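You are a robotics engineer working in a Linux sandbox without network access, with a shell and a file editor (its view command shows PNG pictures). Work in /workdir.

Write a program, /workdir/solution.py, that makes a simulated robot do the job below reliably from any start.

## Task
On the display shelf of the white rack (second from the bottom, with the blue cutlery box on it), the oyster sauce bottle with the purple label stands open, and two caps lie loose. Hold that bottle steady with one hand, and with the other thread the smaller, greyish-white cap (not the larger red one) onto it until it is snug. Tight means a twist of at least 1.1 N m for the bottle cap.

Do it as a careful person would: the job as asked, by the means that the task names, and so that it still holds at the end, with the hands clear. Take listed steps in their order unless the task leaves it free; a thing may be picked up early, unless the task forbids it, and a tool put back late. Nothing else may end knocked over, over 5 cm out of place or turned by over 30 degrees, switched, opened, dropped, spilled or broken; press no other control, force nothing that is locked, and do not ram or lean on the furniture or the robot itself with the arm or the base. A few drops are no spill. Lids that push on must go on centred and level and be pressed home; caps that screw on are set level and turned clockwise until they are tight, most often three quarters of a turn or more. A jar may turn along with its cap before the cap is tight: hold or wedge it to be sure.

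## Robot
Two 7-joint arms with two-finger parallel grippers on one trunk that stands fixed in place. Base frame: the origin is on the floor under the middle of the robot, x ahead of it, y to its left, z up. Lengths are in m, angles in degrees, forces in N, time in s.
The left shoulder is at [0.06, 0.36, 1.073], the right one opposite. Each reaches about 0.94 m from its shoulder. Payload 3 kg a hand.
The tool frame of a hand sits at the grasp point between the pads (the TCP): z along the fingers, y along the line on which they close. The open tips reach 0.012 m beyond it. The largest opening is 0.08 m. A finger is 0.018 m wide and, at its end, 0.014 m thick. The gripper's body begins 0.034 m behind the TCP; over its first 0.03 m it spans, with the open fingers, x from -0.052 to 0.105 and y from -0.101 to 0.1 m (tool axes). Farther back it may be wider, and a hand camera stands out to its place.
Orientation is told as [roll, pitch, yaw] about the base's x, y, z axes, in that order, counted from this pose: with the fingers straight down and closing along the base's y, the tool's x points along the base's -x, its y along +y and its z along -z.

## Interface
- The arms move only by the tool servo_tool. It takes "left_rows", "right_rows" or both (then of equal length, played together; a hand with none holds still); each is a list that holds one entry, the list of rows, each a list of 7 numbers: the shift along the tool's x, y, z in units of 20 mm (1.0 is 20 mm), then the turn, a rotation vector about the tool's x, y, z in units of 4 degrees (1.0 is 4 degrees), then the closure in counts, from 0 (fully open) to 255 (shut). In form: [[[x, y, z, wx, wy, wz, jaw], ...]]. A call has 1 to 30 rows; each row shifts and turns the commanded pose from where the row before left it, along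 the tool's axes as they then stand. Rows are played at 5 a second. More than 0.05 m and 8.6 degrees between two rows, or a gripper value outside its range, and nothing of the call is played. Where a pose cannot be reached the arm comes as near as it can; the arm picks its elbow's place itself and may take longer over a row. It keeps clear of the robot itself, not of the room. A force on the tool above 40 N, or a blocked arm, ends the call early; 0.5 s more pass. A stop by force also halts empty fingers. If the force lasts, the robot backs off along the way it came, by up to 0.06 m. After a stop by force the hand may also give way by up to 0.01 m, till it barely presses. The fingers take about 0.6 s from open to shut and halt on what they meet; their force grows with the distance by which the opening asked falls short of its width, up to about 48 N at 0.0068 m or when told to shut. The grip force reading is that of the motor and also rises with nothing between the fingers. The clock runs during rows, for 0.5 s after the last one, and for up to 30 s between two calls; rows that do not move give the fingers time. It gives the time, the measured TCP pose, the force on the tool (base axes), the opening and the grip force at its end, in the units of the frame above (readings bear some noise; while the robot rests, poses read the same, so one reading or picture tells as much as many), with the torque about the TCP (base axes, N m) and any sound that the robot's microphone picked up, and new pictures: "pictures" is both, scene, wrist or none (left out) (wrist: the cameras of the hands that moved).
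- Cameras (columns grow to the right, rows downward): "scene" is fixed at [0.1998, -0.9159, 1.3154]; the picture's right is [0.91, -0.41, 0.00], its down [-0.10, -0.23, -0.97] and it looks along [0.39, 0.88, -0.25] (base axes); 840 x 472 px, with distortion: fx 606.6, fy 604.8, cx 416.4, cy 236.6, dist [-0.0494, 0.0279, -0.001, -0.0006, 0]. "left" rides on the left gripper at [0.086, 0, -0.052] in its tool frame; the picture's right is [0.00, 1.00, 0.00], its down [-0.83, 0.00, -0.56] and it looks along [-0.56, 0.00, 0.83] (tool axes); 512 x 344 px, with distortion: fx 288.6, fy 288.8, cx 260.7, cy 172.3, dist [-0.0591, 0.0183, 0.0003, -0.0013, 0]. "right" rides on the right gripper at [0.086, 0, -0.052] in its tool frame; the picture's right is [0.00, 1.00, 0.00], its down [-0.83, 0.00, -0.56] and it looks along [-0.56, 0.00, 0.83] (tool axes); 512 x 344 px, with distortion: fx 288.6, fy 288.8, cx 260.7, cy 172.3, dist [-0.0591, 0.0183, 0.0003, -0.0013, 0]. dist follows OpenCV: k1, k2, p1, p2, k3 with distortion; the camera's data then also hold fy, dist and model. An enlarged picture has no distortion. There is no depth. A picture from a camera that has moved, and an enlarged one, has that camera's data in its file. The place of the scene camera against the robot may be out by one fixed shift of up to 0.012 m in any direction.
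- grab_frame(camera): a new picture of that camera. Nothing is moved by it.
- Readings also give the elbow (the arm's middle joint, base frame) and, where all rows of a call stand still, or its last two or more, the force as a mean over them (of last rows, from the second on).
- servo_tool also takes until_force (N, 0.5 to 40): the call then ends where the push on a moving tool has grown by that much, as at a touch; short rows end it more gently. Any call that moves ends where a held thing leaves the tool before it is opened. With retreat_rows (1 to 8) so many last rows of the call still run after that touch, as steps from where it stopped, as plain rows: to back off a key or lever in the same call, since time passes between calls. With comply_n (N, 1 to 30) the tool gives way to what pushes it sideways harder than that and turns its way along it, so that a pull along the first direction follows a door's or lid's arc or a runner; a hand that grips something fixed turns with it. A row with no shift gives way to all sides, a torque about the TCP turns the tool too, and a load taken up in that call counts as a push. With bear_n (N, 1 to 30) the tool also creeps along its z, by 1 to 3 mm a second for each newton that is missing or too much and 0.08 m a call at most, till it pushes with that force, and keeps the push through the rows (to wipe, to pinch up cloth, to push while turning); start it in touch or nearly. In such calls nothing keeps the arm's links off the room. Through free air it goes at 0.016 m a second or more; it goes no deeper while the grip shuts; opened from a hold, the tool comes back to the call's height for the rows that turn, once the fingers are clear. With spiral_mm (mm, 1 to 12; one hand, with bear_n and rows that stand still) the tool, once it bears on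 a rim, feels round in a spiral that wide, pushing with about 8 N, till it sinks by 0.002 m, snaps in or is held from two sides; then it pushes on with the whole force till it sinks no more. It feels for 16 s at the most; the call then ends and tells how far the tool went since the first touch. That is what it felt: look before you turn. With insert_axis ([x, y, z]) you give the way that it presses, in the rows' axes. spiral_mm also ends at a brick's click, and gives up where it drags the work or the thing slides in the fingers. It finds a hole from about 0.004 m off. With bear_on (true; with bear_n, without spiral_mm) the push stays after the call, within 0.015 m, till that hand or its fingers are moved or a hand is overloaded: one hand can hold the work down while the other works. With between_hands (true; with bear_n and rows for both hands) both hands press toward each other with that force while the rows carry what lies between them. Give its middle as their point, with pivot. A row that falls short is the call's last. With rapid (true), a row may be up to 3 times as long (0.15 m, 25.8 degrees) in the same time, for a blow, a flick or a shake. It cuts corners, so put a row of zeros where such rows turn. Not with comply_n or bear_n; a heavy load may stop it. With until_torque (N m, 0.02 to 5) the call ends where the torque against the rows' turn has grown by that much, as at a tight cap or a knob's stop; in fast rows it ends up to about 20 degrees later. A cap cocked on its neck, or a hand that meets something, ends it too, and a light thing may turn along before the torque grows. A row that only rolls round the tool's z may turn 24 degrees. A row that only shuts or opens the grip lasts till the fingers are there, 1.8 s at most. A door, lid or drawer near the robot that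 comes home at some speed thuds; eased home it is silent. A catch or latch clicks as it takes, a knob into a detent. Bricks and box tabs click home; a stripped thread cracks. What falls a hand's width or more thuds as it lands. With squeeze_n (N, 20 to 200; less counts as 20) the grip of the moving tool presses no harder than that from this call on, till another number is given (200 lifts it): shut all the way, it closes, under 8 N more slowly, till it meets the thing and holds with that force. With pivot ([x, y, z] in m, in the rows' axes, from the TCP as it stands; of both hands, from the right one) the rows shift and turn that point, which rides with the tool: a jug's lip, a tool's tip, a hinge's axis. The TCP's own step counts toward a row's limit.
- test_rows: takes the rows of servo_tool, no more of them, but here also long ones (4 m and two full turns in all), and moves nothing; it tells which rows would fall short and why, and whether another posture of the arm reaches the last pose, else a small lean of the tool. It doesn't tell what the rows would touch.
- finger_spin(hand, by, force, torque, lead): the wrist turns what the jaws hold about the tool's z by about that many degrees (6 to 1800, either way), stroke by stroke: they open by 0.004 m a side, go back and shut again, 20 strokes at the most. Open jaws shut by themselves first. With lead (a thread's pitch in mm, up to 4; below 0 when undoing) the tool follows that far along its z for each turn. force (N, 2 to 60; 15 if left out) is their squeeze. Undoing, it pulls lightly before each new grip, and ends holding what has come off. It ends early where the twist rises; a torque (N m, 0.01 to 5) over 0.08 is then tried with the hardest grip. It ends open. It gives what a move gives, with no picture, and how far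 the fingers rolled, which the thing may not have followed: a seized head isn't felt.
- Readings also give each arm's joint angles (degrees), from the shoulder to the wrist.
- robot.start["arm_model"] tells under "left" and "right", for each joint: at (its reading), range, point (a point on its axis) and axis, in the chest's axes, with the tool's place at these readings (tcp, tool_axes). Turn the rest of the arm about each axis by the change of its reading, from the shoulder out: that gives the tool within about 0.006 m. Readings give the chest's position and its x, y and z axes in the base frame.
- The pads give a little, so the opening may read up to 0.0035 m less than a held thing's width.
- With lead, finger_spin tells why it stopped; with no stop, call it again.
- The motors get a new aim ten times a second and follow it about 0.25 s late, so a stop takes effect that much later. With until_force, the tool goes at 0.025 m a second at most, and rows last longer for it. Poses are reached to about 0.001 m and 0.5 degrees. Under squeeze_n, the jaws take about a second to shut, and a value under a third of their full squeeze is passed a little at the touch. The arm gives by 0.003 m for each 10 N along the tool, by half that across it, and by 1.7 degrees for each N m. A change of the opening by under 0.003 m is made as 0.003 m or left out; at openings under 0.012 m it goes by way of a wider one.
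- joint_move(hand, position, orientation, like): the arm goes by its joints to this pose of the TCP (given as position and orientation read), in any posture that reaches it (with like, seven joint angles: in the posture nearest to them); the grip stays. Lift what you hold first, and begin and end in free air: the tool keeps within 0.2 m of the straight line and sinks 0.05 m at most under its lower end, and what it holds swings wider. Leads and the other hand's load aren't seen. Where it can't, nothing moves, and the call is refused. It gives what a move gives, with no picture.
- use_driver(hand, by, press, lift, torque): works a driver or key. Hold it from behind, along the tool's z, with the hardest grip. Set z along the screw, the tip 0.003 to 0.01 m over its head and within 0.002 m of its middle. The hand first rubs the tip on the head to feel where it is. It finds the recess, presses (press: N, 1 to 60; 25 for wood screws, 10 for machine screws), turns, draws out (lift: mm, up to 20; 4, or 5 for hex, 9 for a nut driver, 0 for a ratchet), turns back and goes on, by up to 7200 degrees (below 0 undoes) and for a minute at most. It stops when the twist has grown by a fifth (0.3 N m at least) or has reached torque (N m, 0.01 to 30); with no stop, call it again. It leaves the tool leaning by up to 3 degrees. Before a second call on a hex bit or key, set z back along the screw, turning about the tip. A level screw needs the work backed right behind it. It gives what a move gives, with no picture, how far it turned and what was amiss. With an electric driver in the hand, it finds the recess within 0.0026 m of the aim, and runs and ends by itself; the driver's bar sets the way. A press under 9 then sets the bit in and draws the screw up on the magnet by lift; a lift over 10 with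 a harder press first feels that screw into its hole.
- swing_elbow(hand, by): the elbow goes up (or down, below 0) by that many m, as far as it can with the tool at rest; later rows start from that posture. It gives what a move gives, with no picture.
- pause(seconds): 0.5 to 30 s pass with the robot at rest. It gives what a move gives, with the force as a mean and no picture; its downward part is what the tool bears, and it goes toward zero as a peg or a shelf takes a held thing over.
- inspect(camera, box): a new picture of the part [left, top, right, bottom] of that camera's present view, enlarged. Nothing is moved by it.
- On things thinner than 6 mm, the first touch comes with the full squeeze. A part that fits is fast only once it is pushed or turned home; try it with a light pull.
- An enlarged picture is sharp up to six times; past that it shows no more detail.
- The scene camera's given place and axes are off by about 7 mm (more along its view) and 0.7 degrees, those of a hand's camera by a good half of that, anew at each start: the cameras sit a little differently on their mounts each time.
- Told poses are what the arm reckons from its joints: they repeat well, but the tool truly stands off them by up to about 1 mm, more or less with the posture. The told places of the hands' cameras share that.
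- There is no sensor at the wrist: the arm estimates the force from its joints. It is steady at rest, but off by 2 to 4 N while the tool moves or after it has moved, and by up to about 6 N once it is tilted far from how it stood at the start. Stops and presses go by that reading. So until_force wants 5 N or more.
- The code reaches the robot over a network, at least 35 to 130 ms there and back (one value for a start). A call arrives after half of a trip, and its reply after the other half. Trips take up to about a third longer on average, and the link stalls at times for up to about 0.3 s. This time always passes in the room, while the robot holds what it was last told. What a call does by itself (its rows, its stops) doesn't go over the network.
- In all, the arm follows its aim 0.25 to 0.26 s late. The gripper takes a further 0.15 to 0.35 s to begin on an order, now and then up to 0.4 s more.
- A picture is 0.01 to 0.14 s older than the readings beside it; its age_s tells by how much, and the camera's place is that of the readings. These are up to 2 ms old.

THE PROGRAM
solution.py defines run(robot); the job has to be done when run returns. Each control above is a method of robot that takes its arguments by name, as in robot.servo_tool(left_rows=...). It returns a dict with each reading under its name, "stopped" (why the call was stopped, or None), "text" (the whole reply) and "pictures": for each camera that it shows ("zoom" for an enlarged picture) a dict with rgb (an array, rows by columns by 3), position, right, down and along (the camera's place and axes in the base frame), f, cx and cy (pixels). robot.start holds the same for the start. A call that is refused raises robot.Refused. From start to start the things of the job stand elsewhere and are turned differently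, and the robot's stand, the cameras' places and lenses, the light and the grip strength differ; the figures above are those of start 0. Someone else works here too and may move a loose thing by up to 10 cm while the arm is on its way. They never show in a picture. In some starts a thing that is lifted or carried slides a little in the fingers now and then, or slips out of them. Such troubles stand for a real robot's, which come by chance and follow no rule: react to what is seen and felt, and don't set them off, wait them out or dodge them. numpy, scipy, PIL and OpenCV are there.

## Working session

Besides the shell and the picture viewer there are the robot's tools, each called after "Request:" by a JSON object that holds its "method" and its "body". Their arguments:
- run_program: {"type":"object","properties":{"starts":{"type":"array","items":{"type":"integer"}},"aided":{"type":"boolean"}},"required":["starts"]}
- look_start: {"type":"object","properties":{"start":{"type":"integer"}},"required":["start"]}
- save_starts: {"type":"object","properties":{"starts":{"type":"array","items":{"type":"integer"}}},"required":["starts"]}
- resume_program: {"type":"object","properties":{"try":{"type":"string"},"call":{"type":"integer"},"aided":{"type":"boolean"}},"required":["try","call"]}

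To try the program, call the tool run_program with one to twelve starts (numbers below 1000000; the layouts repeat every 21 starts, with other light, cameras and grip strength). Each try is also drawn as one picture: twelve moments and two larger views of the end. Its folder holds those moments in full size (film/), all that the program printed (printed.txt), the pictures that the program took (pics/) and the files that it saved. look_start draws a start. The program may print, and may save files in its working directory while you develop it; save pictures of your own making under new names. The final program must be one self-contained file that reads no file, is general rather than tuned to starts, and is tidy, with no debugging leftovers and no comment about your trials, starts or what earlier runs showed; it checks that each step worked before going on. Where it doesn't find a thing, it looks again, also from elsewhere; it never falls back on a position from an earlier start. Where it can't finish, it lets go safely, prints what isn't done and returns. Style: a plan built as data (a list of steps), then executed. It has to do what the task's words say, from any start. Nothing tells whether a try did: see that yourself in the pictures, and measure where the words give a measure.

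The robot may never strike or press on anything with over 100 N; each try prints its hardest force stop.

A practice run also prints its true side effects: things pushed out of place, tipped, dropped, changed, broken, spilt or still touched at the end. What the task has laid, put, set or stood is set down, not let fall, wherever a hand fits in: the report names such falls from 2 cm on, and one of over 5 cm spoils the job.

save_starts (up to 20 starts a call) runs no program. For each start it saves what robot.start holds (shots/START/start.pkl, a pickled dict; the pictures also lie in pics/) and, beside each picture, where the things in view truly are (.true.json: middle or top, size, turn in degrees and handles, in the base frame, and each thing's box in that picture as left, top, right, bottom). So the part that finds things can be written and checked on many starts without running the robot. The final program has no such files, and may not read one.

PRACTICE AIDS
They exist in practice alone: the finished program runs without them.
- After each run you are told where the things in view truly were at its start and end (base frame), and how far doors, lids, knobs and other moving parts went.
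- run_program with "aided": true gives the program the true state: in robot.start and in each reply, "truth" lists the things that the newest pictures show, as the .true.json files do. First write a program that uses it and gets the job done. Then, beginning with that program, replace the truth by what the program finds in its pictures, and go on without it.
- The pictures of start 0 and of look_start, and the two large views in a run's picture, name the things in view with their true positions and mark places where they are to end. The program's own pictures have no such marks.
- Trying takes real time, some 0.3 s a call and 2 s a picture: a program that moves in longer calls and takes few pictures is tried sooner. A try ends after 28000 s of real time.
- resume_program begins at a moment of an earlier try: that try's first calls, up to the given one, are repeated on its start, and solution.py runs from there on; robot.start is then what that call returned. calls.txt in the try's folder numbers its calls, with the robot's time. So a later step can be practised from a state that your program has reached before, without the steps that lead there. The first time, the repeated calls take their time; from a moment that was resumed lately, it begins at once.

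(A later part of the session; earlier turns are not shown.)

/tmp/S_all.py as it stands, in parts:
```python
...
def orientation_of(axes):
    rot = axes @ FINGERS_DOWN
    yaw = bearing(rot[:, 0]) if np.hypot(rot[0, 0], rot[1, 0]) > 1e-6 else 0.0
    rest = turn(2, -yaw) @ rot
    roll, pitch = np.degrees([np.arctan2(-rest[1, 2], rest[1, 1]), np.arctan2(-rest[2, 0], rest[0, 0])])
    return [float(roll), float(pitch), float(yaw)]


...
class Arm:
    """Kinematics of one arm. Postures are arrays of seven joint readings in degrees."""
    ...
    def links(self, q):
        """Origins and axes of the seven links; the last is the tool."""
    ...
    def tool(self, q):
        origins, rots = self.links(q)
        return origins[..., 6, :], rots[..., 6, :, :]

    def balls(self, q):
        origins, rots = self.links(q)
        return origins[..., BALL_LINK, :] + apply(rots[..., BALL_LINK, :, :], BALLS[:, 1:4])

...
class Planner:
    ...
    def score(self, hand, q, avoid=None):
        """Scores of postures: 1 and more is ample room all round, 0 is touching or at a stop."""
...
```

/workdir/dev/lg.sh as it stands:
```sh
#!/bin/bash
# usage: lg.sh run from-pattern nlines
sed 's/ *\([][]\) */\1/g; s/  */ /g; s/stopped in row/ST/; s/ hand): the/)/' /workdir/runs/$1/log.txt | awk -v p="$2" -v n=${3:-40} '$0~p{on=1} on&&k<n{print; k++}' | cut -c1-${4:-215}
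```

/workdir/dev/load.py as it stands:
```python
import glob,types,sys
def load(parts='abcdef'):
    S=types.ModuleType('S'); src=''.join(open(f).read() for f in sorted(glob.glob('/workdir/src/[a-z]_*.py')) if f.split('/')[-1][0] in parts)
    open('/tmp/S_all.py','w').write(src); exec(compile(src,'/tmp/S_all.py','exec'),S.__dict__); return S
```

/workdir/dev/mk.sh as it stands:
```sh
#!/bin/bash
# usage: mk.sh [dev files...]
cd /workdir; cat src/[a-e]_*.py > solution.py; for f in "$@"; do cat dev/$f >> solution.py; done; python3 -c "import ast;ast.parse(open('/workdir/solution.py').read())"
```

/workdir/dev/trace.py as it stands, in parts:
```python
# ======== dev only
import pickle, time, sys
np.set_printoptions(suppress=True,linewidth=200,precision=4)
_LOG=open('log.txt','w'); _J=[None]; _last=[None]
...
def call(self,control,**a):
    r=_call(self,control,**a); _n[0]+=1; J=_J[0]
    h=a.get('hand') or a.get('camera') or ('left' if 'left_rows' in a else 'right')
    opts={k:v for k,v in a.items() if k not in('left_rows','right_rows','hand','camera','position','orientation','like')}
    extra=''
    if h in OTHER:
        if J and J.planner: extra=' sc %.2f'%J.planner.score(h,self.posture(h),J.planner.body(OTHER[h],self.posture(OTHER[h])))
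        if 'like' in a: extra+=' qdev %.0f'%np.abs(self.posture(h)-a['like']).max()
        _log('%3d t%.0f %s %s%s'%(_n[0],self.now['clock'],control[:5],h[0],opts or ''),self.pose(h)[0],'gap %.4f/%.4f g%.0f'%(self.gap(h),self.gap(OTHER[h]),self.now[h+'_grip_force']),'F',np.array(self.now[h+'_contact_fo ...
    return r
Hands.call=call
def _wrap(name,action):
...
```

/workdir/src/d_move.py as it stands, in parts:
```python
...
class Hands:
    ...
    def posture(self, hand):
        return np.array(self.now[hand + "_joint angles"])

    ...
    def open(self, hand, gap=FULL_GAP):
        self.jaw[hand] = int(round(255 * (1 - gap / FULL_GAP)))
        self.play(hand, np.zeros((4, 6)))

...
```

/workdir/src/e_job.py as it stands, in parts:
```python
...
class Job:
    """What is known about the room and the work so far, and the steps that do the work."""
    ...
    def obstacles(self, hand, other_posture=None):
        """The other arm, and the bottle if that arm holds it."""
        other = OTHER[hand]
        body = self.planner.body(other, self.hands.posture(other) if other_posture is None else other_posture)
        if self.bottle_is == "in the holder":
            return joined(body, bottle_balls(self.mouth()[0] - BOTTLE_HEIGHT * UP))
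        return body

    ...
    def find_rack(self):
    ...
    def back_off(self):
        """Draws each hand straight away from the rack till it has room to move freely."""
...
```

```bash
cd /workdir; ls runs | tail -3; ls runs/022* 2>/dev/null; tail -3 runs/022*/log.txt 2>/dev/null | cut -c1-250; cat runs/022*/printed.txt 2>/dev/null | tail
```

```text
020_start47
021_start46
022_start0
log.txt
pics
printed.txt
solution.py
118 t272 joint l [0.2478 0.1251 1.0351] gap 0.0799/0.0799 g0 F [ 2.5 -0.5  0.9] Tz -0.15/-0.02 q7 -111 sc 1.34 qdev 1 b ([0.799, 0.056, 0.89], 28.0, 0) c None 
119 t274 joint l [0.309  0.4307 1.2485] gap 0.0799/0.0799 g0 F [ 1.4 -1.2 -0.1] Tz -0.30/-0.30 q7 -129 sc 3.15 qdev 1 b ([0.799, 0.056, 0.89], 28.0, 0) c None 
120 t277 joint l [0.1286 0.4827 1.5171] gap 0.0799/0.0799 g0 F [ 1.1  0.  -2.7] Tz -0.25/-0.07 q7 -187 sc -0.85 qdev 68 b ([0.799, 0.056, 0.89], 28.0, 0) c None 
```

```bash
cd /workdir; grep -o "sc [-0-9.]* qdev [0-9]*" runs/022_start0/log.txt | awk '$4>8{print NR": "$0}' | tr '\n' ';'; echo; ps aux --sort=-%cpu | head -4 | cut -c1-150
python3 - <<'E'
p='dev/trace.py'; s=open(p).read()
s=s.replace("import pickle, time, sys\n","import pickle, time, sys, faulthandler\nfaulthandler.dump_traceback_later(1500,exit=True,file=open('watchdog.txt','w'))\n")
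s=s.replace("""        if 'like' in a: extra+=' qdev %.0f'%np.abs(self.posture(h)-a['like']).max()
""","""        if 'like' in a:
            dev=np.abs(self.posture(h)-a['like']).max(); extra+=' qdev %.0f'%dev
            if dev>10: extra+=' like %s got %s'%(np.round(a['like']),self.posture(h).round())
""")
open(p,'w').write(s)
E
cat > dev/exp8.py <<'E'
def run(robot):
    J=Job(robot); _J[0]=J; J.find_rack(); J.back_off(); H=J.hands; rng=np.random.default_rng(1); out=[]
    for h in ('right','left'):
        arm=J.arms[h]; home=H.posture(h); n=0
        for _ in range(3000):
            if n>=70: break
            q=H.posture(h); like=np.clip(q+rng.uniform(-50,50,7)+0.1*(home-q),arm.low+8,arm.high-8)
            line=np.linspace(q,like,14); sc=J.planner.score(h,line,J.obstacles(h))
            if sc[-1]<0.75 or sc.min()<min(0.75,sc[0]-0.05): continue
            n+=1; p,a=arm.tool(like)
            try: H.call('joint_move',hand=h,position=p.tolist(),orientation=orientation_of(a),like=like.tolist()); ok=1
            except Trouble: ok=0
            out.append((h,q,like,H.posture(h),ok))
            pickle.dump(out,open('jm.pkl','wb'))
E
dev/mk.sh trace.py exp8.py; grep -n "while" src/*.py
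```

```text
1: sc 3.21 qdev 20;2: sc 3.63 qdev 9;10: sc 1.52 qdev 13;16: sc 0.60 qdev 25;30: sc 1.69 qdev 48;37: sc 2.18 qdev 40;56: sc 2.31 qdev 76;77: sc 3.00 qdev 24;85: sc 2.29 qdev 30;88: sc 2.48 qdev 22;94: sc 3.12 qdev 18;96: sc 1.90 qdev 23;112: sc 2.99 qdev 42;120: sc -0.85 qdev 68;
USER       PID %CPU %MEM    VSZ   RSS TTY      STAT START   TIME COMMAND
root         1  0.2  0.3  65484 13520 ?        S<Ll 13:23   1:12 /process_api --firecracker-init --addr 0.0.0.0:2024 --max-ws-buffer-size 32768 --bloc
root      4386  0.1  0.0      0     0 ?        I    23:01   0:00 [kdamond.0]
src/a_geom.py:5:holds it steady while the worker fetches the cap and screws it on. Then the worker takes
src/b_plan.py:92:HOVER = 0.062            # height of the TCP over the mouth while the hand looks at it
src/b_plan.py:426:                    while node:
src/b_plan.py:430:                while len(path) > 1:
src/e_job.py:185:        while way:
src/e_job.py:369:        while len(peaks) < 14 and sum(peak > 0.6 for peak in peaks) < 4:
src/e_job.py:375:            while len(twists) < 13 and self.holds(self.worker, "cap"):
src/e_job.py:451:    while index < len(steps):
```

Request:
{"method": "run_program", "body": {"starts": [0], "aided": true}}

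```text
start 0: the program ran to its end; ended at 322 s after 140 calls; force stops 0; side effects: none; picture: runs/023_start0/film.png
truly, at the start (base frame, m): oyster sauce bottle middle [0.799, 0.056, 0.89], turned 28.0 degrees; magnetic price tag middle [0.747, -0.154, 1.215], turned -90.0 degrees; magnetic price tag middle [0.747, -0.34, 1.215], turned -90.0 degrees; oyster sauce bottle middle [0.833, -0.221, 1.326], turned -89.0 degrees; oyster sauce bottle middle [0.836, -0.108, 1.326], turned -100.0 degrees; sugar jar middle [0.838, -0.341, 1.283], turned -88.0 degrees; magnetic price tag middle [0.747, -0.458, 1.215], turned -90.0 degrees; jar lid middle [0.838, -0.341, 1.324], turned -88.0 degrees; bottle cap middle [0.833, -0.221, 1.413], turned -89.0 degrees; bottle cap middle [0.836, -0.108, 1.413], turned -100.0 degrees; rice vinegar bottle middle [0.834, 0.01, 1.357], turned -77.0 degrees; msg seasoning jar middle [0.833, -0.458, 1.307], turned -85.0 degrees; oyster sauce bottle middle [0.945, -0.104, 1.326], turned -90.0 degrees; sugar jar middle [0.948, -0.338, 1.283], turned -90.0 degrees; jar lid middle [0.833, -0.458, 1.368], turned -85.0 degrees; jar lid middle [0.948, -0.338, 1.324], turned -90.0 degrees
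truly, at the end (base frame, m): oyster sauce bottle middle [0.799, 0.056, 0.89], turned 28.0 degrees
truly, parts that move: display cutlery box lid turns from 0 (shut) to 110 (open) degrees: -0 at the start, -0 to -0 on the way, -0 at the end
```

```bash
cd /workdir/dev; python3 - <<'E'
import pickle,numpy as np
from load import load
np.set_printoptions(suppress=True,linewidth=200)
S=load('ab'); st=pickle.load(open('../shots/0/start.pkl','rb')); arms={h:S.Arm(h,st) for h in S.OTHER}
out=pickle.load(open('../runs/023_start0/jm.pkl','rb'))
def sv(arm,q):
    o,r=arm.links(q); tcp=o[6]
    pins=np.stack([r[k,:,1 if k%2 else 2] for k in range(7)]); piv=o[[0,0,0,3,4,4,6]]
    J=np.concatenate([np.cross(pins,tcp-piv),pins*0.3],-1); return np.linalg.svd(J)[1][-1]
print(sum(o[4]==0 for o in out),len(out))
for h,q,like,got,ok in out:
    d=np.abs(got-like).max(); b=np.linalg.norm(arms[h].balls(got)-arms[h].balls(like),axis=-1).max()
    if d>7 or not ok: print(h[0],ok,'dev %.0f ball %.3f sv %.3f'%(d,b,sv(arms[h],like)),'from',q.round(),'like',like.round(),'got',got.round())
print(np.percentile([sv(arms[h],like) for h,q,like,got,ok in out if np.abs(got-like).max()<7],[0,5,10,25,50]))
E
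```

```text
4 140
r 1 dev 20 ball 0.024 sv 0.115 from [ 12.  -3.   5. 104.   0.  79.  18.] like [  3.   2. -42. 129.   4.  62.  47.] got [-16.   2. -22. 129.   3.  62.  47.]
r 1 dev 9 ball 0.011 sv 0.078 from [-16.   2. -22. 129.   3.  62.  47.] like [-33.  -4. -56. 117. -27.  40.  69.] got [-42.  -3. -47. 117. -26.  40.  69.]
r 1 dev 13 ball 0.016 sv 0.057 from [ -30.    1. -128.  127.   38.   20.   41.] like [ -22.   -0. -144.  118.   71.   14.   39.] got [ -35.    0. -131.  119.   72.   14.   39.]
r 0 dev 45 ball 0.534 sv 0.140 from [ -8.  -7.  26. 149. 145.  74.  82.] like [ 10.  38.  55. 123. 103. 102.  96.] got [ -8.  -7.  26. 149. 145.  74.  82.]
r 1 dev 28 ball 0.117 sv 0.066 from [ 34. -48. -23.  56. -37. 129. -24.] like [ 24. -73. -40.  57.  -3. 140. -66.] got [  9. -53. -68.  56.  18. 142. -90.]
r 1 dev 37 ball 0.073 sv 0.042 from [ 71. -38.  76.  85.  79.  95. -28.] like [ 70. -66.  28.  44.  85. 106.   5.] got [ 84. -54.  58.  46.  48.  94.   9.]
r 1 dev 9 ball 0.011 sv 0.034 from [  -2.   50. -139.  144.  -13.   -8.   58.] like [  39.   -2. -143.  155.  -29.   11.   40.] got [  30.   -2. -134.  155.  -30.   11.   41.]
l 1 dev 26 ball 0.127 sv 0.115 from [  5. -25.   8. 137.   4.  68.  11.] like [ 43. -59. -41.  97.   6.  77.  44.] got [ 19. -43. -41.  96.  32.  84.  27.]
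l 1 dev 80 ball 0.202 sv 0.077 from [-25. -31. -54. 108.  -7.  36.  89.] like [ 19. -73. -32.  66.   2.  52.  90.] got [-11. -37. -78.  62.  82.  77.  66.]
l 0 dev 42 ball 0.335 sv 0.154 from [  40.  -23. -104.  112.   55.   81.   54.] like [  68.  -65. -106.  109.   60.  120.   29.] got [  40.  -23. -104.  112.   55.   81.   54.]
l 1 dev 55 ball 0.301 sv 0.122 from [  9. -58. -44. 160.  92.  80.  16.] like [-11. -88. -42. 113.  53.  35.  11.] got [-57. -37. -56. 111. 108.  89.   3.]
l 1 dev 104 ball 0.392 sv 0.141 from [-57. -37. -56. 111. 108.  89.   3.] like [ -7. -70. -11.  95. 122. 121.  15.] got [ 95. -56.  21.  98.  18.  52.  35.]
l 1 dev 8 ball 0.010 sv 0.053 from [ 78. -30. 142.  74. -33.  54. -36.] like [ 50.   3. 137.  63. -26.  52. -27.] got [ 58.   3. 130.  64. -27.  52. -26.]
l 0 dev 44 ball 0.467 sv 0.099 from [ 83. -48.  89.  84. -60.  44. -43.] like [ 52. -72. 128.  71. -91.  88. -72.] got [ 83. -48.  89.  84. -60.  44. -43.]
l 0 dev 43 ball 0.437 sv 0.109 from [108. -81.  26. 110. -28.  94. -43.] like [ 97. -72.  69.  81. -70. 104. -57.] got [108. -81.  26. 110. -28.  94. -43.]
l 1 dev 20 ball 0.104 sv 0.094 from [108. -81.  26. 110. -28.  94. -43.] like [ 81. -71.  69.  76.   8. 115.   9.] got [ 86. -50.  87.  76. -10. 115.  25.]
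l 1 dev 26 ball 0.161 sv 0.153 from [ 76. -54.  81.  69. -50. 115.  11.] like [ 83. -68.  45. 110. -20. 118.  23.] got [109. -46.  44. 108. -31. 130.  46.]
l 1 dev 11 ball 0.068 sv 0.146 from [140. -56.  42.  83. -38.  94.  30.] like [141. -76.  54. 118. -21.  88.  18.] got [149. -65.  56. 117. -30.  93.  26.]
l 1 dev 26 ball 0.131 sv 0.104 from [ 92. -36.  95.  93.  -6. 100.  55.] like [102. -65.  50.  81. -37. 107.   9.] got [118. -42.  67.  78. -62. 125.  22.]
l 1 dev 59 ball 0.158 sv 0.084 from [145.  -5.  72.  64. -55. 104.  15.] like [118. -29.  74. 102. -64.  79. -34.] got [ 83.   4. 132. 101. -92. 106. -29.]
l 1 dev 70 ball 0.181 sv 0.074 from [100. -28.  81.  90. -24. 109. -92.] like [129. -53.  82.  70.  17.  77. -77.] got [100. -19. 152.  68. -40.  84. -52.]
l 1 dev 9 ball 0.011 sv 0.053 from [100. -19. 152.  68. -40.  84. -52.] like [137.   3. 143.  62. -33.  32. -82.] got [128.   3. 152.  62. -31.  32. -84.]
[0.0078311  0.03212602 0.04503699 0.06158169 0.0953151 ]
```

```bash
cd /workdir/dev; python3 - <<'E'
import pickle,numpy as np
from load import load
import cv2
np.set_printoptions(suppress=True,linewidth=200)
S=load('ab'); st=pickle.load(open('../shots/0/start.pkl','rb')); arms={h:S.Arm(h,st) for h in S.OTHER}
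out=pickle.load(open('../runs/023_start0/jm.pkl','rb'))
rows=[]
for h,q,like,got,ok in out:
    A=arms[h]; b=np.linalg.norm(A.balls(got)-A.balls(like),axis=-1).max()
    e=A.links(like)[0][2]; g=A.links(got)[0][2]; m=-A.mirror
    rows.append((e[0],e[1]*m,e[2],b,ok,g[0],g[1]*m,g[2],*(A.tool(like)[0]*[1,m,1])))
rows=np.array(rows)
for r in rows[np.argsort(rows[:,0])][:42]: print(r[:3].round(2),'BAD' if r[3]>0.03 else '   ','refused' if not r[4] else '',r[5:8].round(2) if r[3]>.03 else '','tcp',r[8:].round(2))
print('rest bad'); 
for r in rows[np.argsort(rows[:,0])][42:]:
    if r[3]>.03: print(r.round(2))
E
```

```text
[-0.26  0.35  1.15] BAD  [-0.08  0.27  1.35] tcp [-0.13  0.75  1.59]
[-0.24  0.42  1.19]       tcp [-0.25  0.38  1.47]
[-0.23  0.43  1.2 ]       tcp [-0.1   0.45  1.4 ]
[-0.21  0.34  1.26] BAD  [0.05 0.58 1.31] tcp [-0.22  0.23  1.69]
[-0.19  0.49  1.23] BAD  [-0.13  0.41  1.34] tcp [-0.17  0.78  1.73]
[-0.18  0.57  1.12] BAD refused [-0.05  0.58  1.28] tcp [-0.71  0.49  1.09]
[-0.18  0.53  1.23] BAD  [-0.16  0.47  1.29] tcp [-0.08  0.7   1.46]
[-0.17  0.45  1.29]       tcp [0.38 0.41 1.33]
[-0.13  0.55  1.26]       tcp [-0.28  0.6   0.9 ]
[-0.13  0.29  1.33]       tcp [-0.19  0.82  1.36]
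[-0.13  0.33  1.34]       tcp [0.4  0.48 1.21]
[-0.12  0.51  1.31]       tcp [-0.08  0.99  1.46]
[-0.11  0.47  1.33]       tcp [-0.22  0.19  1.84]
[-0.1   0.58  1.25]       tcp [0.36 0.46 1.35]
[-0.1   0.58  1.26]       tcp [-0.62  0.83  1.32]
[-0.09  0.44  1.35]       tcp [-0.43  0.55  1.12]
[-0.09  0.6   1.24]       tcp [-0.46  0.62  1.21]
[-0.09  0.37  1.37]       tcp [0.05 0.96 1.41]
[-0.08  0.56  1.29] BAD  [-0.08  0.47  1.35] tcp [0.38 0.56 1.54]
[-0.08  0.51  1.33]       tcp [-0.57  0.46  1.34]
[-0.08  0.58  1.27]       tcp [-0.39  0.44  1.5 ]
[-0.07  0.56  1.29]       tcp [0.06 0.53 1.75]
[-0.07  0.5   1.34]       tcp [0.14 0.64 1.59]
[-0.07  0.46  1.36]       tcp [-0.49  0.2   1.2 ]
[-0.07  0.47  1.35]       tcp [0.04 1.03 1.13]
[-0.07  0.3   1.37]       tcp [-0.64  0.43  1.26]
[-0.06  0.59  1.27] BAD  [-0.03  0.58  1.29] tcp [-0.44  0.73  1.51]
[-0.06  0.53  1.32]       tcp [0.17 0.47 1.72]
[-0.06  0.63  1.21] BAD  [-0.04  0.59  1.28] tcp [-0.43  0.49  1.3 ]
[-0.06  0.38  1.38]       tcp [0.31 0.8  1.49]
[-0.05  0.61  1.25]       tcp [-0.06  0.28  1.63]
[-0.05  0.58  1.29]       tcp [-0.63  0.54  1.41]
[-0.04  0.28  1.37]       tcp [0.43 0.6  1.59]
[-0.04  0.29  1.38]       tcp [-0.55  0.61  1.23]
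[-0.04  0.35  1.38]       tcp [-0.23  0.45  1.  ]
[-0.04  0.54  1.33]       tcp [-0.48  0.95  1.38]
[-0.04  0.56  1.31]       tcp [-0.5   0.89  1.23]
[-0.04  0.64  1.21]       tcp [-0.52  0.96  1.02]
[-0.03  0.62  1.24] BAD  [0.07 0.56 1.33] tcp [-0.14  0.28  1.4 ]
[-0.02  0.53  1.34]       tcp [0.16 0.2  1.79]
[-0.02  0.49  1.36]       tcp [-0.03  1.05  1.45]
[-0.02  0.38  1.39]       tcp [-0.59  0.49  1.18]
rest bad
[ 0.02  0.66  1.2   0.44  0.    0.12  0.66  1.2  -0.29  0.66  1.55]
[0.02 0.66 1.18 0.34 0.   0.   0.51 1.36 0.42 0.65 1.21]
[ 0.05  0.63  1.25  0.13  1.    0.08  0.56  1.33 -0.22  0.49  1.57]
[ 0.05  0.51  1.36  0.16  1.   -0.    0.38  1.39 -0.48  0.44  1.41]
[ 0.07  0.65  1.23  0.03  1.    0.08  0.63  1.25 -0.36  0.85  1.26]
[ 0.15  0.6   1.27  0.18  1.    0.05  0.54  1.35 -0.21  0.98  1.34]
[ 0.25  0.6   1.2   0.07  1.    0.25  0.56  1.25 -0.21  0.56  1.39]
[ 0.28  0.25  1.29  0.53  0.    0.1   0.33  1.4   0.18 -0.21  1.15]
```

```bash
cd /workdir; cat > dev/exp8.py <<'E'
def run(robot):
    J=Job(robot); _J[0]=J; J.find_rack(); J.back_off(); H=J.hands; rng=np.random.default_rng(2); out=[]
    def go(h,like):
        p,a=J.arms[h].tool(like)
        try: H.call('joint_move',hand=h,position=p.tolist(),orientation=orientation_of(a),like=like.tolist()); ok=1
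        except Trouble: ok=0
        return ok,np.linalg.norm(J.arms[h].balls(H.posture(h))-J.arms[h].balls(like),axis=-1).max()
    for h in ('left','right'):
        arm=J.arms[h]; home=H.posture(h); n=0
        for _ in range(4000):
            if n>=60: break
            q=H.posture(h); like=np.clip(q+rng.uniform(-50,50,7)+0.1*(home-q),arm.low+8,arm.high-8)
            line=np.linspace(q,like,14); sc=J.planner.score(h,line,J.obstacles(h))
            if sc[-1]<0.75 or sc.min()<min(0.75,sc[0]-0.05) or arm.tool(like)[0][0]<0.1: continue
            n+=1; ok,d=go(h,like)
            out.append((h,q,like,H.posture(h),ok))
            if d>0.035:
                print(h,ok,'%.2f'%d,'from',q.round(),'like',like.round(),'got',H.posture(h).round())
                if ok: print('  again',go(h,like),'back',go(h,q))
                for k in range(1,5): print('   leg',k,'%d %.3f'%go(h,q+(like-q)*k/4),H.posture(h).round())
            pickle.dump(out,open('jm.pkl','wb'))
E
dev/mk.sh trace.py exp8.py
```

```text
(no output)
```

Request:
{"method": "run_program", "body": {"starts": [0], "aided": true}}

```text
start 0: the program ran to its end; ended at 354 s after 176 calls; force stops 0; side effects: none; picture: runs/024_start0/film.png
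truly, at the start (base frame, m): oyster sauce bottle middle [0.799, 0.056, 0.89], turned 28.0 degrees; magnetic price tag middle [0.747, -0.154, 1.215], turned -90.0 degrees; magnetic price tag middle [0.747, -0.34, 1.215], turned -90.0 degrees; oyster sauce bottle middle [0.833, -0.221, 1.326], turned -89.0 degrees; oyster sauce bottle middle [0.836, -0.108, 1.326], turned -100.0 degrees; sugar jar middle [0.838, -0.341, 1.283], turned -88.0 degrees; magnetic price tag middle [0.747, -0.458, 1.215], turned -90.0 degrees; jar lid middle [0.838, -0.341, 1.324], turned -88.0 degrees; bottle cap middle [0.833, -0.221, 1.413], turned -89.0 degrees; bottle cap middle [0.836, -0.108, 1.413], turned -100.0 degrees; rice vinegar bottle middle [0.834, 0.01, 1.357], turned -77.0 degrees; msg seasoning jar middle [0.833, -0.458, 1.307], turned -85.0 degrees; oyster sauce bottle middle [0.945, -0.104, 1.326], turned -90.0 degrees; sugar jar middle [0.948, -0.338, 1.283], turned -90.0 degrees; jar lid middle [0.833, -0.458, 1.368], turned -85.0 degrees; jar lid middle [0.948, -0.338, 1.324], turned -90.0 degrees
truly, at the end (base frame, m): oyster sauce bottle middle [0.799, 0.056, 0.89], turned 28.0 degrees; bottle cap middle [0.835, 0.246, 1.47], turned -77.0 degrees; light soy sauce bottle middle [0.835, 0.246, 1.357], turned -77.0 degrees; bottle cap middle [0.838, 0.134, 1.47], turned -89.0 degrees; bottle cap middle [0.946, 0.253, 1.47], turned -93.0 degrees; magnetic price tag middle [0.747, -0.576, 1.215], turned -90.0 degrees; magnetic price tag middle [0.747, -0.458, 1.215], turned -90.0 degrees
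truly, parts that move: display cutlery box lid turns from 0 (shut) to 110 (open) degrees: -0 at the start, -0 to -0 on the way, -0 at the end; display carton flap turns from 0 (shut) to 170 (open) degrees: -0 at the start, -0 to -0 on the way, -0 at the end
-33.   96.  124.   31.  164. -118.]
   leg 2 1 0.011 [-101.  -37.   89.  123.   21.  154. -121.]
   leg 3 1 0.028 [-106.  -46.   81.  121.   12.  144. -129.]
   leg 4 1 0.017 [-108.  -41.   74.  121.    5.  132. -120.]
left 1 0.10 from [-99.  63.  73.  92. -12.  16.  -1.] like [-109.   88.   91.   48.  -57.   15.  -47.] got [-104.   68.   60.   52.   17.    8.  -86.]
  again (1, np.float64(0.10463749750587183)) back (1, np.float64(0.005868767575268574))
   leg 1 1 0.004 [-101.   69.   77.   80.  -22.   16.  -14.]
   leg 2 1 0.006 [-104.   75.   81.   70.  -32.   15.  -26.]
   leg 3 1 0.001 [-106.   82.   86.   59.  -46.   15.  -35.]
   leg 4 1 0.007 [-109.   87.   89.   48.  -52.   14.  -49.]
right 0 0.37 from [-42.  -4.  73. 102. -72. 110.  88.] like [ -50.    6.  114.  136. -113.  125.   42.] got [-42.  -4.  73. 102. -72. 110.  88.]
   leg 1 1 0.008 [-39.  -0.  79. 110. -83. 116.  76.]
   leg 2 1 0.005 [-42.   2.  90. 119. -93. 118.  65.]
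   leg 3 1 0.006 [ -44.    4.  101.  128. -103.  122.   53.]
   leg 4 1 0.005 [ -46.    6.  111.  136. -114.  126.   42.]
right 1 0.08 from [-15.  52.  71. 114. -98. -10.  85.] like [ -21.   54.  107.  111. -125.   18.   59.] got [ -25.   39.  104.  107. -130.    7.   77.]
  again (1, np.float64(0.06471463421609634)) back (1, np.float64(0.01345129404864726))
   leg 1 1 0.005 [ -16.   51.   79.  113. -104.   -4.   78.]
   leg 2 1 0.014 [ -18.   50.   88.  112. -112.    2.   75.]
   leg 3 1 0.030 [ -20.   48.   96.  110. -119.    6.   71.]
   leg 4 1 0.039 [ -23.   47.  105.  110. -127.   12.   67.]
right 1 0.09 from [ 17. -12. -48. 156.  51.  71. -95.] like [ 38. -55. -64. 115.   5.  55. -89.] got [  27.  -39.  -62.  114.   26.   59. -103.]
  again (1, np.float64(0.09360527981147364)) back (1, np.float64(0.0018420738009234648))
   leg 1 1 0.001 [ 23. -22. -52. 146.  39.  67. -94.]
   leg 2 1 0.002 [ 27. -33. -55. 135.  28.  63. -92.]
   leg 3 1 0.002 [ 33. -44. -60. 125.  16.  59. -91.]
   leg 4 1 0.064 [ 31. -44. -63. 114.  20.  57. -99.]
right 1 0.18 from [  37.  -60.  -66.  154.   61.   13. -155.] like [  80.  -66.  -76.  102.   29.   33. -116.] got [  78.  -31.  -98.   98.   75.   58. -135.]
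  again (1, np.float64(0.1695894692590508)) back (1, np.float64(0.008546624432891677))
   leg 1 1 0.003 [  48.  -62.  -69.  141.   51.   18. -143.]
   leg 2 1 0.014 [  58.  -60.  -71.  128.   50.   25. -138.]
   leg 3 1 0.053 [  67.  -55.  -76.  114.   52.   34. -134.]
   leg 4 1 0.170 [  78.  -33.  -96.   98.   74.   57. -135.]
```

```bash
cd /workdir; cat runs/024_start0/printed.txt | sed 's/  */ /g; s/np.float64//g' | cut -c1-200
```

```text
left 1 0.18 from [-102. -59. 85. 163. 45. 85. 4.] like [-95. -82. 44. 122. 72. 102. -8.] got [-68. -57. 47. 125. 48. 75. 5.]
 again (1, (0.19875709057628563)) back (1, (0.001312393198429972))
 leg 1 1 0.011 [-100. -63. 74. 153. 50. 88. 2.]
 leg 2 1 0.031 [-96. -66. 64. 143. 55. 90. 0.]
 leg 3 1 0.026 [-94. -73. 55. 133. 62. 94. -3.]
 leg 4 1 0.129 [-76. -64. 48. 124. 56. 82. 0.]
left 1 0.14 from [ -9. -4. -13. 103. -7. 6. -0.] like [ 7. -53. -53. 97. -44. 7. 36.] got [-14. -36. -42. 97. 43. 7. -29.]
 again (1, (0.0051088684411515475)) back (1, (0.002565490395454391))
 leg 1 1 0.002 [ -6. -16. -22. 101. -15. 6. 8.]
 leg 2 1 0.003 [ -2. -28. -32. 100. -24. 7. 17.]
 leg 3 1 0.004 [ 2. -40. -42. 99. -32. 6. 26.]
 leg 4 1 0.006 [ 6. -52. -52. 98. -40. 7. 33.]
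left 1 0.10 from [ 31. -52. -70. 84. -23. 140. 10.] like [ 42. -84. -67. 127. -7. 90. 10.] got [ 35. -67. -68. 127. 6. 90. -4.]
 again (1, (0.11481236670198745)) back (1, (0.011721785101609681))
 leg 1 1 0.015 [ 33. -57. -70. 95. -18. 127. 7.]
 leg 2 1 0.017 [ 36. -65. -69. 105. -13. 115. 7.]
 leg 3 1 0.043 [ 36. -69. -69. 116. -6. 102. 4.]
 leg 4 1 0.072 [ 37. -72. -68. 127. 2. 90. -0.]
left 0 0.55 from [ 29. -32. -2. 103. 10. 129. -130.] like [ 62. 10. -51. 132. 56. 159. -86.] got [ 29. -32. -2. 103. 10. 129. -130.]
 leg 1 1 0.001 [ 37. -22. -14. 110. 21. 137. -119.]
 leg 2 1 0.001 [ 45. -11. -26. 117. 33. 144. -108.]
 leg 3 1 0.014 [ 42. -0. -28. 125. 45. 152. -98.]
 leg 4 1 0.140 [ -94. -34. 103. 124. 36. 176. -124.]
left 1 0.04 from [ -94. -34. 103. 124. 36. 176. -124.] like [-109. -44. 74. 121. 5. 132. -123.] got [-106. -38. 73. 121. 5. 132. -116.]
 again (1, (0.03818226414020845)) back (0, (0.3817456265219188))
 leg 1 1 0.019 [ -98. -33. 96. 124. 31. 164. -118.]
 leg 2 1 0.011 [-101. -37. 89. 123. 21. 154. -121.]
 leg 3 1 0.028 [-106. -46. 81. 121. 12. 144. -129.]
 leg 4 1 0.017 [-108. -41. 74. 121. 5. 132. -120.]
left 1 0.10 from [-99. 63. 73. 92. -12. 16. -1.] like [-109. 88. 91. 48. -57. 15. -47.] got [-104. 68. 60. 52. 17. 8. -86.]
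 again (1, (0.10463749750587183)) back (1, (0.005868767575268574))
 leg 1 1 0.004 [-101. 69. 77. 80. -22. 16. -14.]
 leg 2 1 0.006 [-104. 75. 81. 70. -32. 15. -26.]
 leg 3 1 0.001 [-106. 82. 86. 59. -46. 15. -35.]
 leg 4 1 0.007 [-109. 87. 89. 48. -52. 14. -49.]
right 0 0.37 from [-42. -4. 73. 102. -72. 110. 88.] like [ -50. 6. 114. 136. -113. 125. 42.] got [-42. -4. 73. 102. -72. 110. 88.]
 leg 1 1 0.008 [-39. -0. 79. 110. -83. 116. 76.]
 leg 2 1 0.005 [-42. 2. 90. 119. -93. 118. 65.]
 leg 3 1 0.006 [ -44. 4. 101. 128. -103. 122. 53.]
 leg 4 1 0.005 [ -46. 6. 111. 136. -114. 126. 42.]
right 1 0.08 from [-15. 52. 71. 114. -98. -10. 85.] like [ -21. 54. 107. 111. -125. 18. 59.] got [ -25. 39. 104. 107. -130. 7. 77.]
 again (1, (0.06471463421609634)) back (1, (0.01345129404864726))
 leg 1 1 0.005 [ -16. 51. 79. 113. -104. -4. 78.]
 leg 2 1 0.014 [ -18. 50. 88. 112. -112. 2. 75.]
 leg 3 1 0.030 [ -20. 48. 96. 110. -119. 6. 71.]
 leg 4 1 0.039 [ -23. 47. 105. 110. -127. 12. 67.]
right 1 0.09 from [ 17. -12. -48. 156. 51. 71. -95.] like [ 38. -55. -64. 115. 5. 55. -89.] got [ 27. -39. -62. 114. 26. 59. -103.]
 again (1, (0.09360527981147364)) back (1, (0.0018420738009234648))
 leg 1 1 0.001 [ 23. -22. -52. 146. 39. 67. -94.]
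 leg 2 1 0.002 [ 27. -33. -55. 135. 28. 63. -92.]
 leg 3 1 0.002 [ 33. -44. -60. 125. 16. 59. -91.]
 leg 4 1 0.064 [ 31. -44. -63. 114. 20. 57. -99.]
right 1 0.18 from [ 37. -60. -66. 154. 61. 13. -155.] like [ 80. -66. -76. 102. 29. 33. -116.] got [ 78. -31. -98. 98. 75. 58. -135.]
 again (1, (0.1695894692590508)) back (1, (0.008546624432891677))
 leg 1 1 0.003 [ 48. -62. -69. 141. 51. 18. -143.]
 leg 2 1 0.014 [ 58. -60. -71. 128. 50. 25. -138.]
 leg 3 1 0.053 [ 67. -55. -76. 114. 52. 34. -134.]
 leg 4 1 0.170 [ 78. -33. -96. 98. 74. 57. -135.]
```

```bash
cd /workdir; for r in 42 43 45; do grep -m1 "foot" runs/020_start$r/log.txt | cut -c1-150; dev/lg.sh 020_start$r "== take the bottle back" 100 230 | tail -16 | grep -v cpu | sed 's/Tz.*sc [-0-9.]*//'; done
```

```text
   rack 0.25 [0.748  0.3075 0.    ] foot [0.7979 0.0534 0.8   ] cap [0.8659 0.0313 0.8   ]
192 t294 servo l[0.5478 0.002 1.0134]gap 0.0801/0.0513 g0 F[0.9 -2.6 3.7] b ([0.551, 0.001, 0.931], -43.0, 1) c ([0.55, 0.0, 1.018], 35.0, 1) 
193 t296 servo l{'squeeze_n': 200}[0.5482 0.002 1.0135]gap 0.0369/0.0513 g40 F[0.8 -1.9 3.6] b ([0.551, 0.001, 0.931], -43.0, 2) c ([0.549, 0.0, 1.018], 35.0, 2) 
194 t298 servo r[0.5474 -0.0086 0.9014]gap 0.0801/0.0369 g0 F[4.7 -2.3 -0.4] b ([0.55, 0.0, 0.931], -43.0, 1) c ([0.548, 0.0, 1.018], 35.0, 1) 
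195 t299 servo r[0.5056 -0.0991 0.9019]gap 0.0801/0.0366 g0 F[5.4 -2. 0.9] b ([0.55, 0.0, 0.931], -43.0, 1) c ([0.548, 0.0, 1.018], 35.0, 1) 
== stand the bottle in its place
196 t304 servo l[0.7954 0.0618 0.9901]gap 0.0366/0.0801 g40 F[1.8 -2.3 2.8] b ([0.798, 0.062, 0.908], -17.0, 1) c ([0.797, 0.06, 0.995], 61.0, 1) 
197 t307 servo l{'until_force': 8}[0.7957 0.0616 0.9727]gap 0.0366/0.0801 g40 F[-1.4 -0.8 9.5] b ([0.798, 0.061, 0.891], -16.0, 1) c ([0.797, 0.06, 0.978], 62.0, 1) 
198 t310 servo l[0.7961 0.0615 0.9718]gap 0.0795/0.0801 g0 F[0.6 -2.3 2.] b ([0.787, 0.047, 0.89], -17.0, 0) c ([0.787, 0.047, 0.977], 60.0, 0) 
199 t313 servo l[0.7195 0.126 0.969]gap 0.0795/0.0801 g0 F[0. -1.7 1.9] b ([0.787, 0.047, 0.89], -17.0, 0) c ([0.787, 0.047, 0.977], 60.0, 0) 
200 t313 grab_ l[0.7195 0.126 0.969]gap 0.0795/0.0801 g0 F[0. -1.7 1.9] b ([0.787, 0.047, 0.89], -17.0, 0) c ([0.787, 0.047, 0.977], 60.0, 0) 
 find_bottle[0.7862 0.0488 0.8]
== take the hands clear
201 t314 servo l[0.6663 0.1651 0.9695]gap 0.0795/0.0801 g0 F[1.9 -1.4 2.6] b ([0.787, 0.047, 0.89], -17.0, 0) c ([0.787, 0.047, 0.977], 60.0, 0) 
   rack -0.25 [0.544 0.315 0.   ] foot [0.8004 0.0369 0.8   ] cap [0.6681 0.0321 0.8   ]
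193 t290 servo r{'squeeze_n': 200}[0.3998 0.0979 1.0148]gap 0.0373/0.0512 g44 F[-0.8 -3.4 -2.7] b ([0.401, 0.097, 0.93], 172.0, 2) c ([0.401, 0.1, 1.017], -41.0, 2) 
194 t292 servo l[0.4019 0.1024 0.8958]gap 0.0800/0.0372 g0 F[0.9 -2.2 -1.3] b ([0.401, 0.097, 0.929], 171.0, 2) c ([0.401, 0.1, 1.016], -41.0, 2) 
195 t293 servo l[0.4156 0.2015 0.895]gap 0.0800/0.0372 g0 F[0.1 -4.2 -1.4] b ([0.401, 0.097, 0.929], 171.0, 2) c ([0.401, 0.1, 1.016], -42.0, 2) 
== stand the bottle in its place
196 t300 servo r[0.7544 -0.0091 0.9908]gap 0.0372/0.0800 g43 F[0.9 -2.2 -2.9] b ([0.753, -0.012, 0.904], 129.0, 3) c ([0.756, -0.009, 0.991], -84.0, 3) 
197 t302 servo r[0.7978 0.0353 0.9919]gap 0.0372/0.0800 g44 F[1.2 -1.5 -3.2] b ([0.796, 0.032, 0.905], 127.0, 3) c ([0.799, 0.036, 0.992], -85.0, 3) 
198 t305 servo r{'until_force': 8}[0.7975 0.0356 0.9786]gap 0.0371/0.0800 g43 F[1.3 -1.7 -2.8] b ([0.795, 0.033, 0.892], 127.0, 3) c ([0.799, 0.036, 0.978], -86.0, 3) ST 11 (right) force on the tool cha
199 t307 servo r[0.7978 0.0364 0.9775]gap 0.0800/0.0800 g0 F[2.2 -1.6 -1.3] b ([0.792, 0.028, 0.89], 127.0, 0) c ([0.792, 0.028, 0.977], -86.0, 0) 
200 t310 servo r[0.7214 -0.0275 0.9779]gap 0.0800/0.0800 g0 F[1.1 -2.4 -2.9] b ([0.792, 0.028, 0.89], 127.0, 0) c ([0.792, 0.028, 0.977], -86.0, 0) 
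201 t310 grab_ r[0.7214 -0.0275 0.9779]gap 0.0800/0.0800 g0 F[1.1 -2.4 -2.9] b ([0.792, 0.028, 0.89], 127.0, 0) c ([0.792, 0.028, 0.977], -86.0, 0) 
 find_bottle[0.7908 0.0315 0.8]
== take the hands clear
202 t314 servo r[0.4006 0.098 1.0122]gap 0.0800/0.0800 g0 F[1.1 -3. -4.] b ([0.792, 0.028, 0.89], 127.0, 0) c ([0.792, 0.028, 0.977], -86.0, 0) 
   rack -0.5 [0.702 0.17  0.   ] foot [ 0.8983 -0.0377  0.8   ] cap [ 0.822  -0.1232  0.8   ]
178 t280 servo r[0.4998 -0.0028 1.0135]gap 0.0800/0.0520 g0 F[-0.7 -0.4 -1.3] b ([0.5, 0.003, 0.928], 113.0, 3) c ([0.498, -0.001, 1.015], 3.0, 3) 
179 t282 servo r{'squeeze_n': 200}[0.499 -0.0028 1.0138]gap 0.0372/0.0517 g46 F[-1. -1.3 -0.4] b ([0.5, 0.003, 0.928], 113.0, 2) c ([0.499, -0.001, 1.014], 3.0, 3) 
180 t284 servo l[0.5006 0.0044 0.8979]gap 0.0798/0.0372 g0 F[1. 0. 3.6] b ([0.5, 0.003, 0.927], 114.0, 3) c ([0.5, -0.001, 1.014], 3.0, 3) 
181 t285 servo l[0.4819 0.1029 0.8985]gap 0.0798/0.0372 g0 F[0.8 -0.6 3.3] b ([0.5, 0.004, 0.927], 114.0, 3) c ([0.5, -0.001, 1.014], 3.0, 3) 
== stand the bottle in its place
182 t292 servo r[0.8913 -0.0376 0.9904]gap 0.0375/0.0798 g47 F[-1.2 -0.2 0.] b ([0.9, -0.037, 0.904], 58.0, 4) c ([0.894, -0.037, 0.991], -53.0, 4) 
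183 t295 servo r{'until_force': 8}[0.8915 -0.037 0.9782]gap 0.0375/0.0798 g46 F[-1.8 1.1 0.4] b ([0.901, -0.036, 0.892], 58.0, 4) c ([0.894, -0.036, 0.979], -53.0, 4) ST 11 (right) force on the tool chang
184 t298 servo r[0.8911 -0.0368 0.977]gap 0.0795/0.0798 g0 F[-2.5 -1.7 2.5] b ([0.908, -0.036, 0.89], 58.0, 0) c ([0.908, -0.036, 0.977], -52.0, 0) 
185 t300 servo r[0.8068 -0.0902 0.9767]gap 0.0795/0.0798 g0 F[-0.3 0.6 1.] b ([0.908, -0.036, 0.89], 58.0, 0) c ([0.908, -0.036, 0.977], -52.0, 0) 
186 t300 grab_ r[0.8068 -0.0902 0.9767]gap 0.0795/0.0798 g0 F[-0.3 0.6 1.] b ([0.908, -0.036, 0.89], 58.0, 0) c ([0.908, -0.036, 0.977], -52.0, 0) 
 find_bottle[0.905 -0.0343 0.8]
== take the hands clear
187 t304 servo r[0.6203 -0.219 0.9696]gap 0.0795/0.0798 g0 F[0.7 0.1 -1.4] b ([0.908, -0.036, 0.89], 58.0, 0) c ([0.908, -0.036, 0.977], -52.0, 0) 
```

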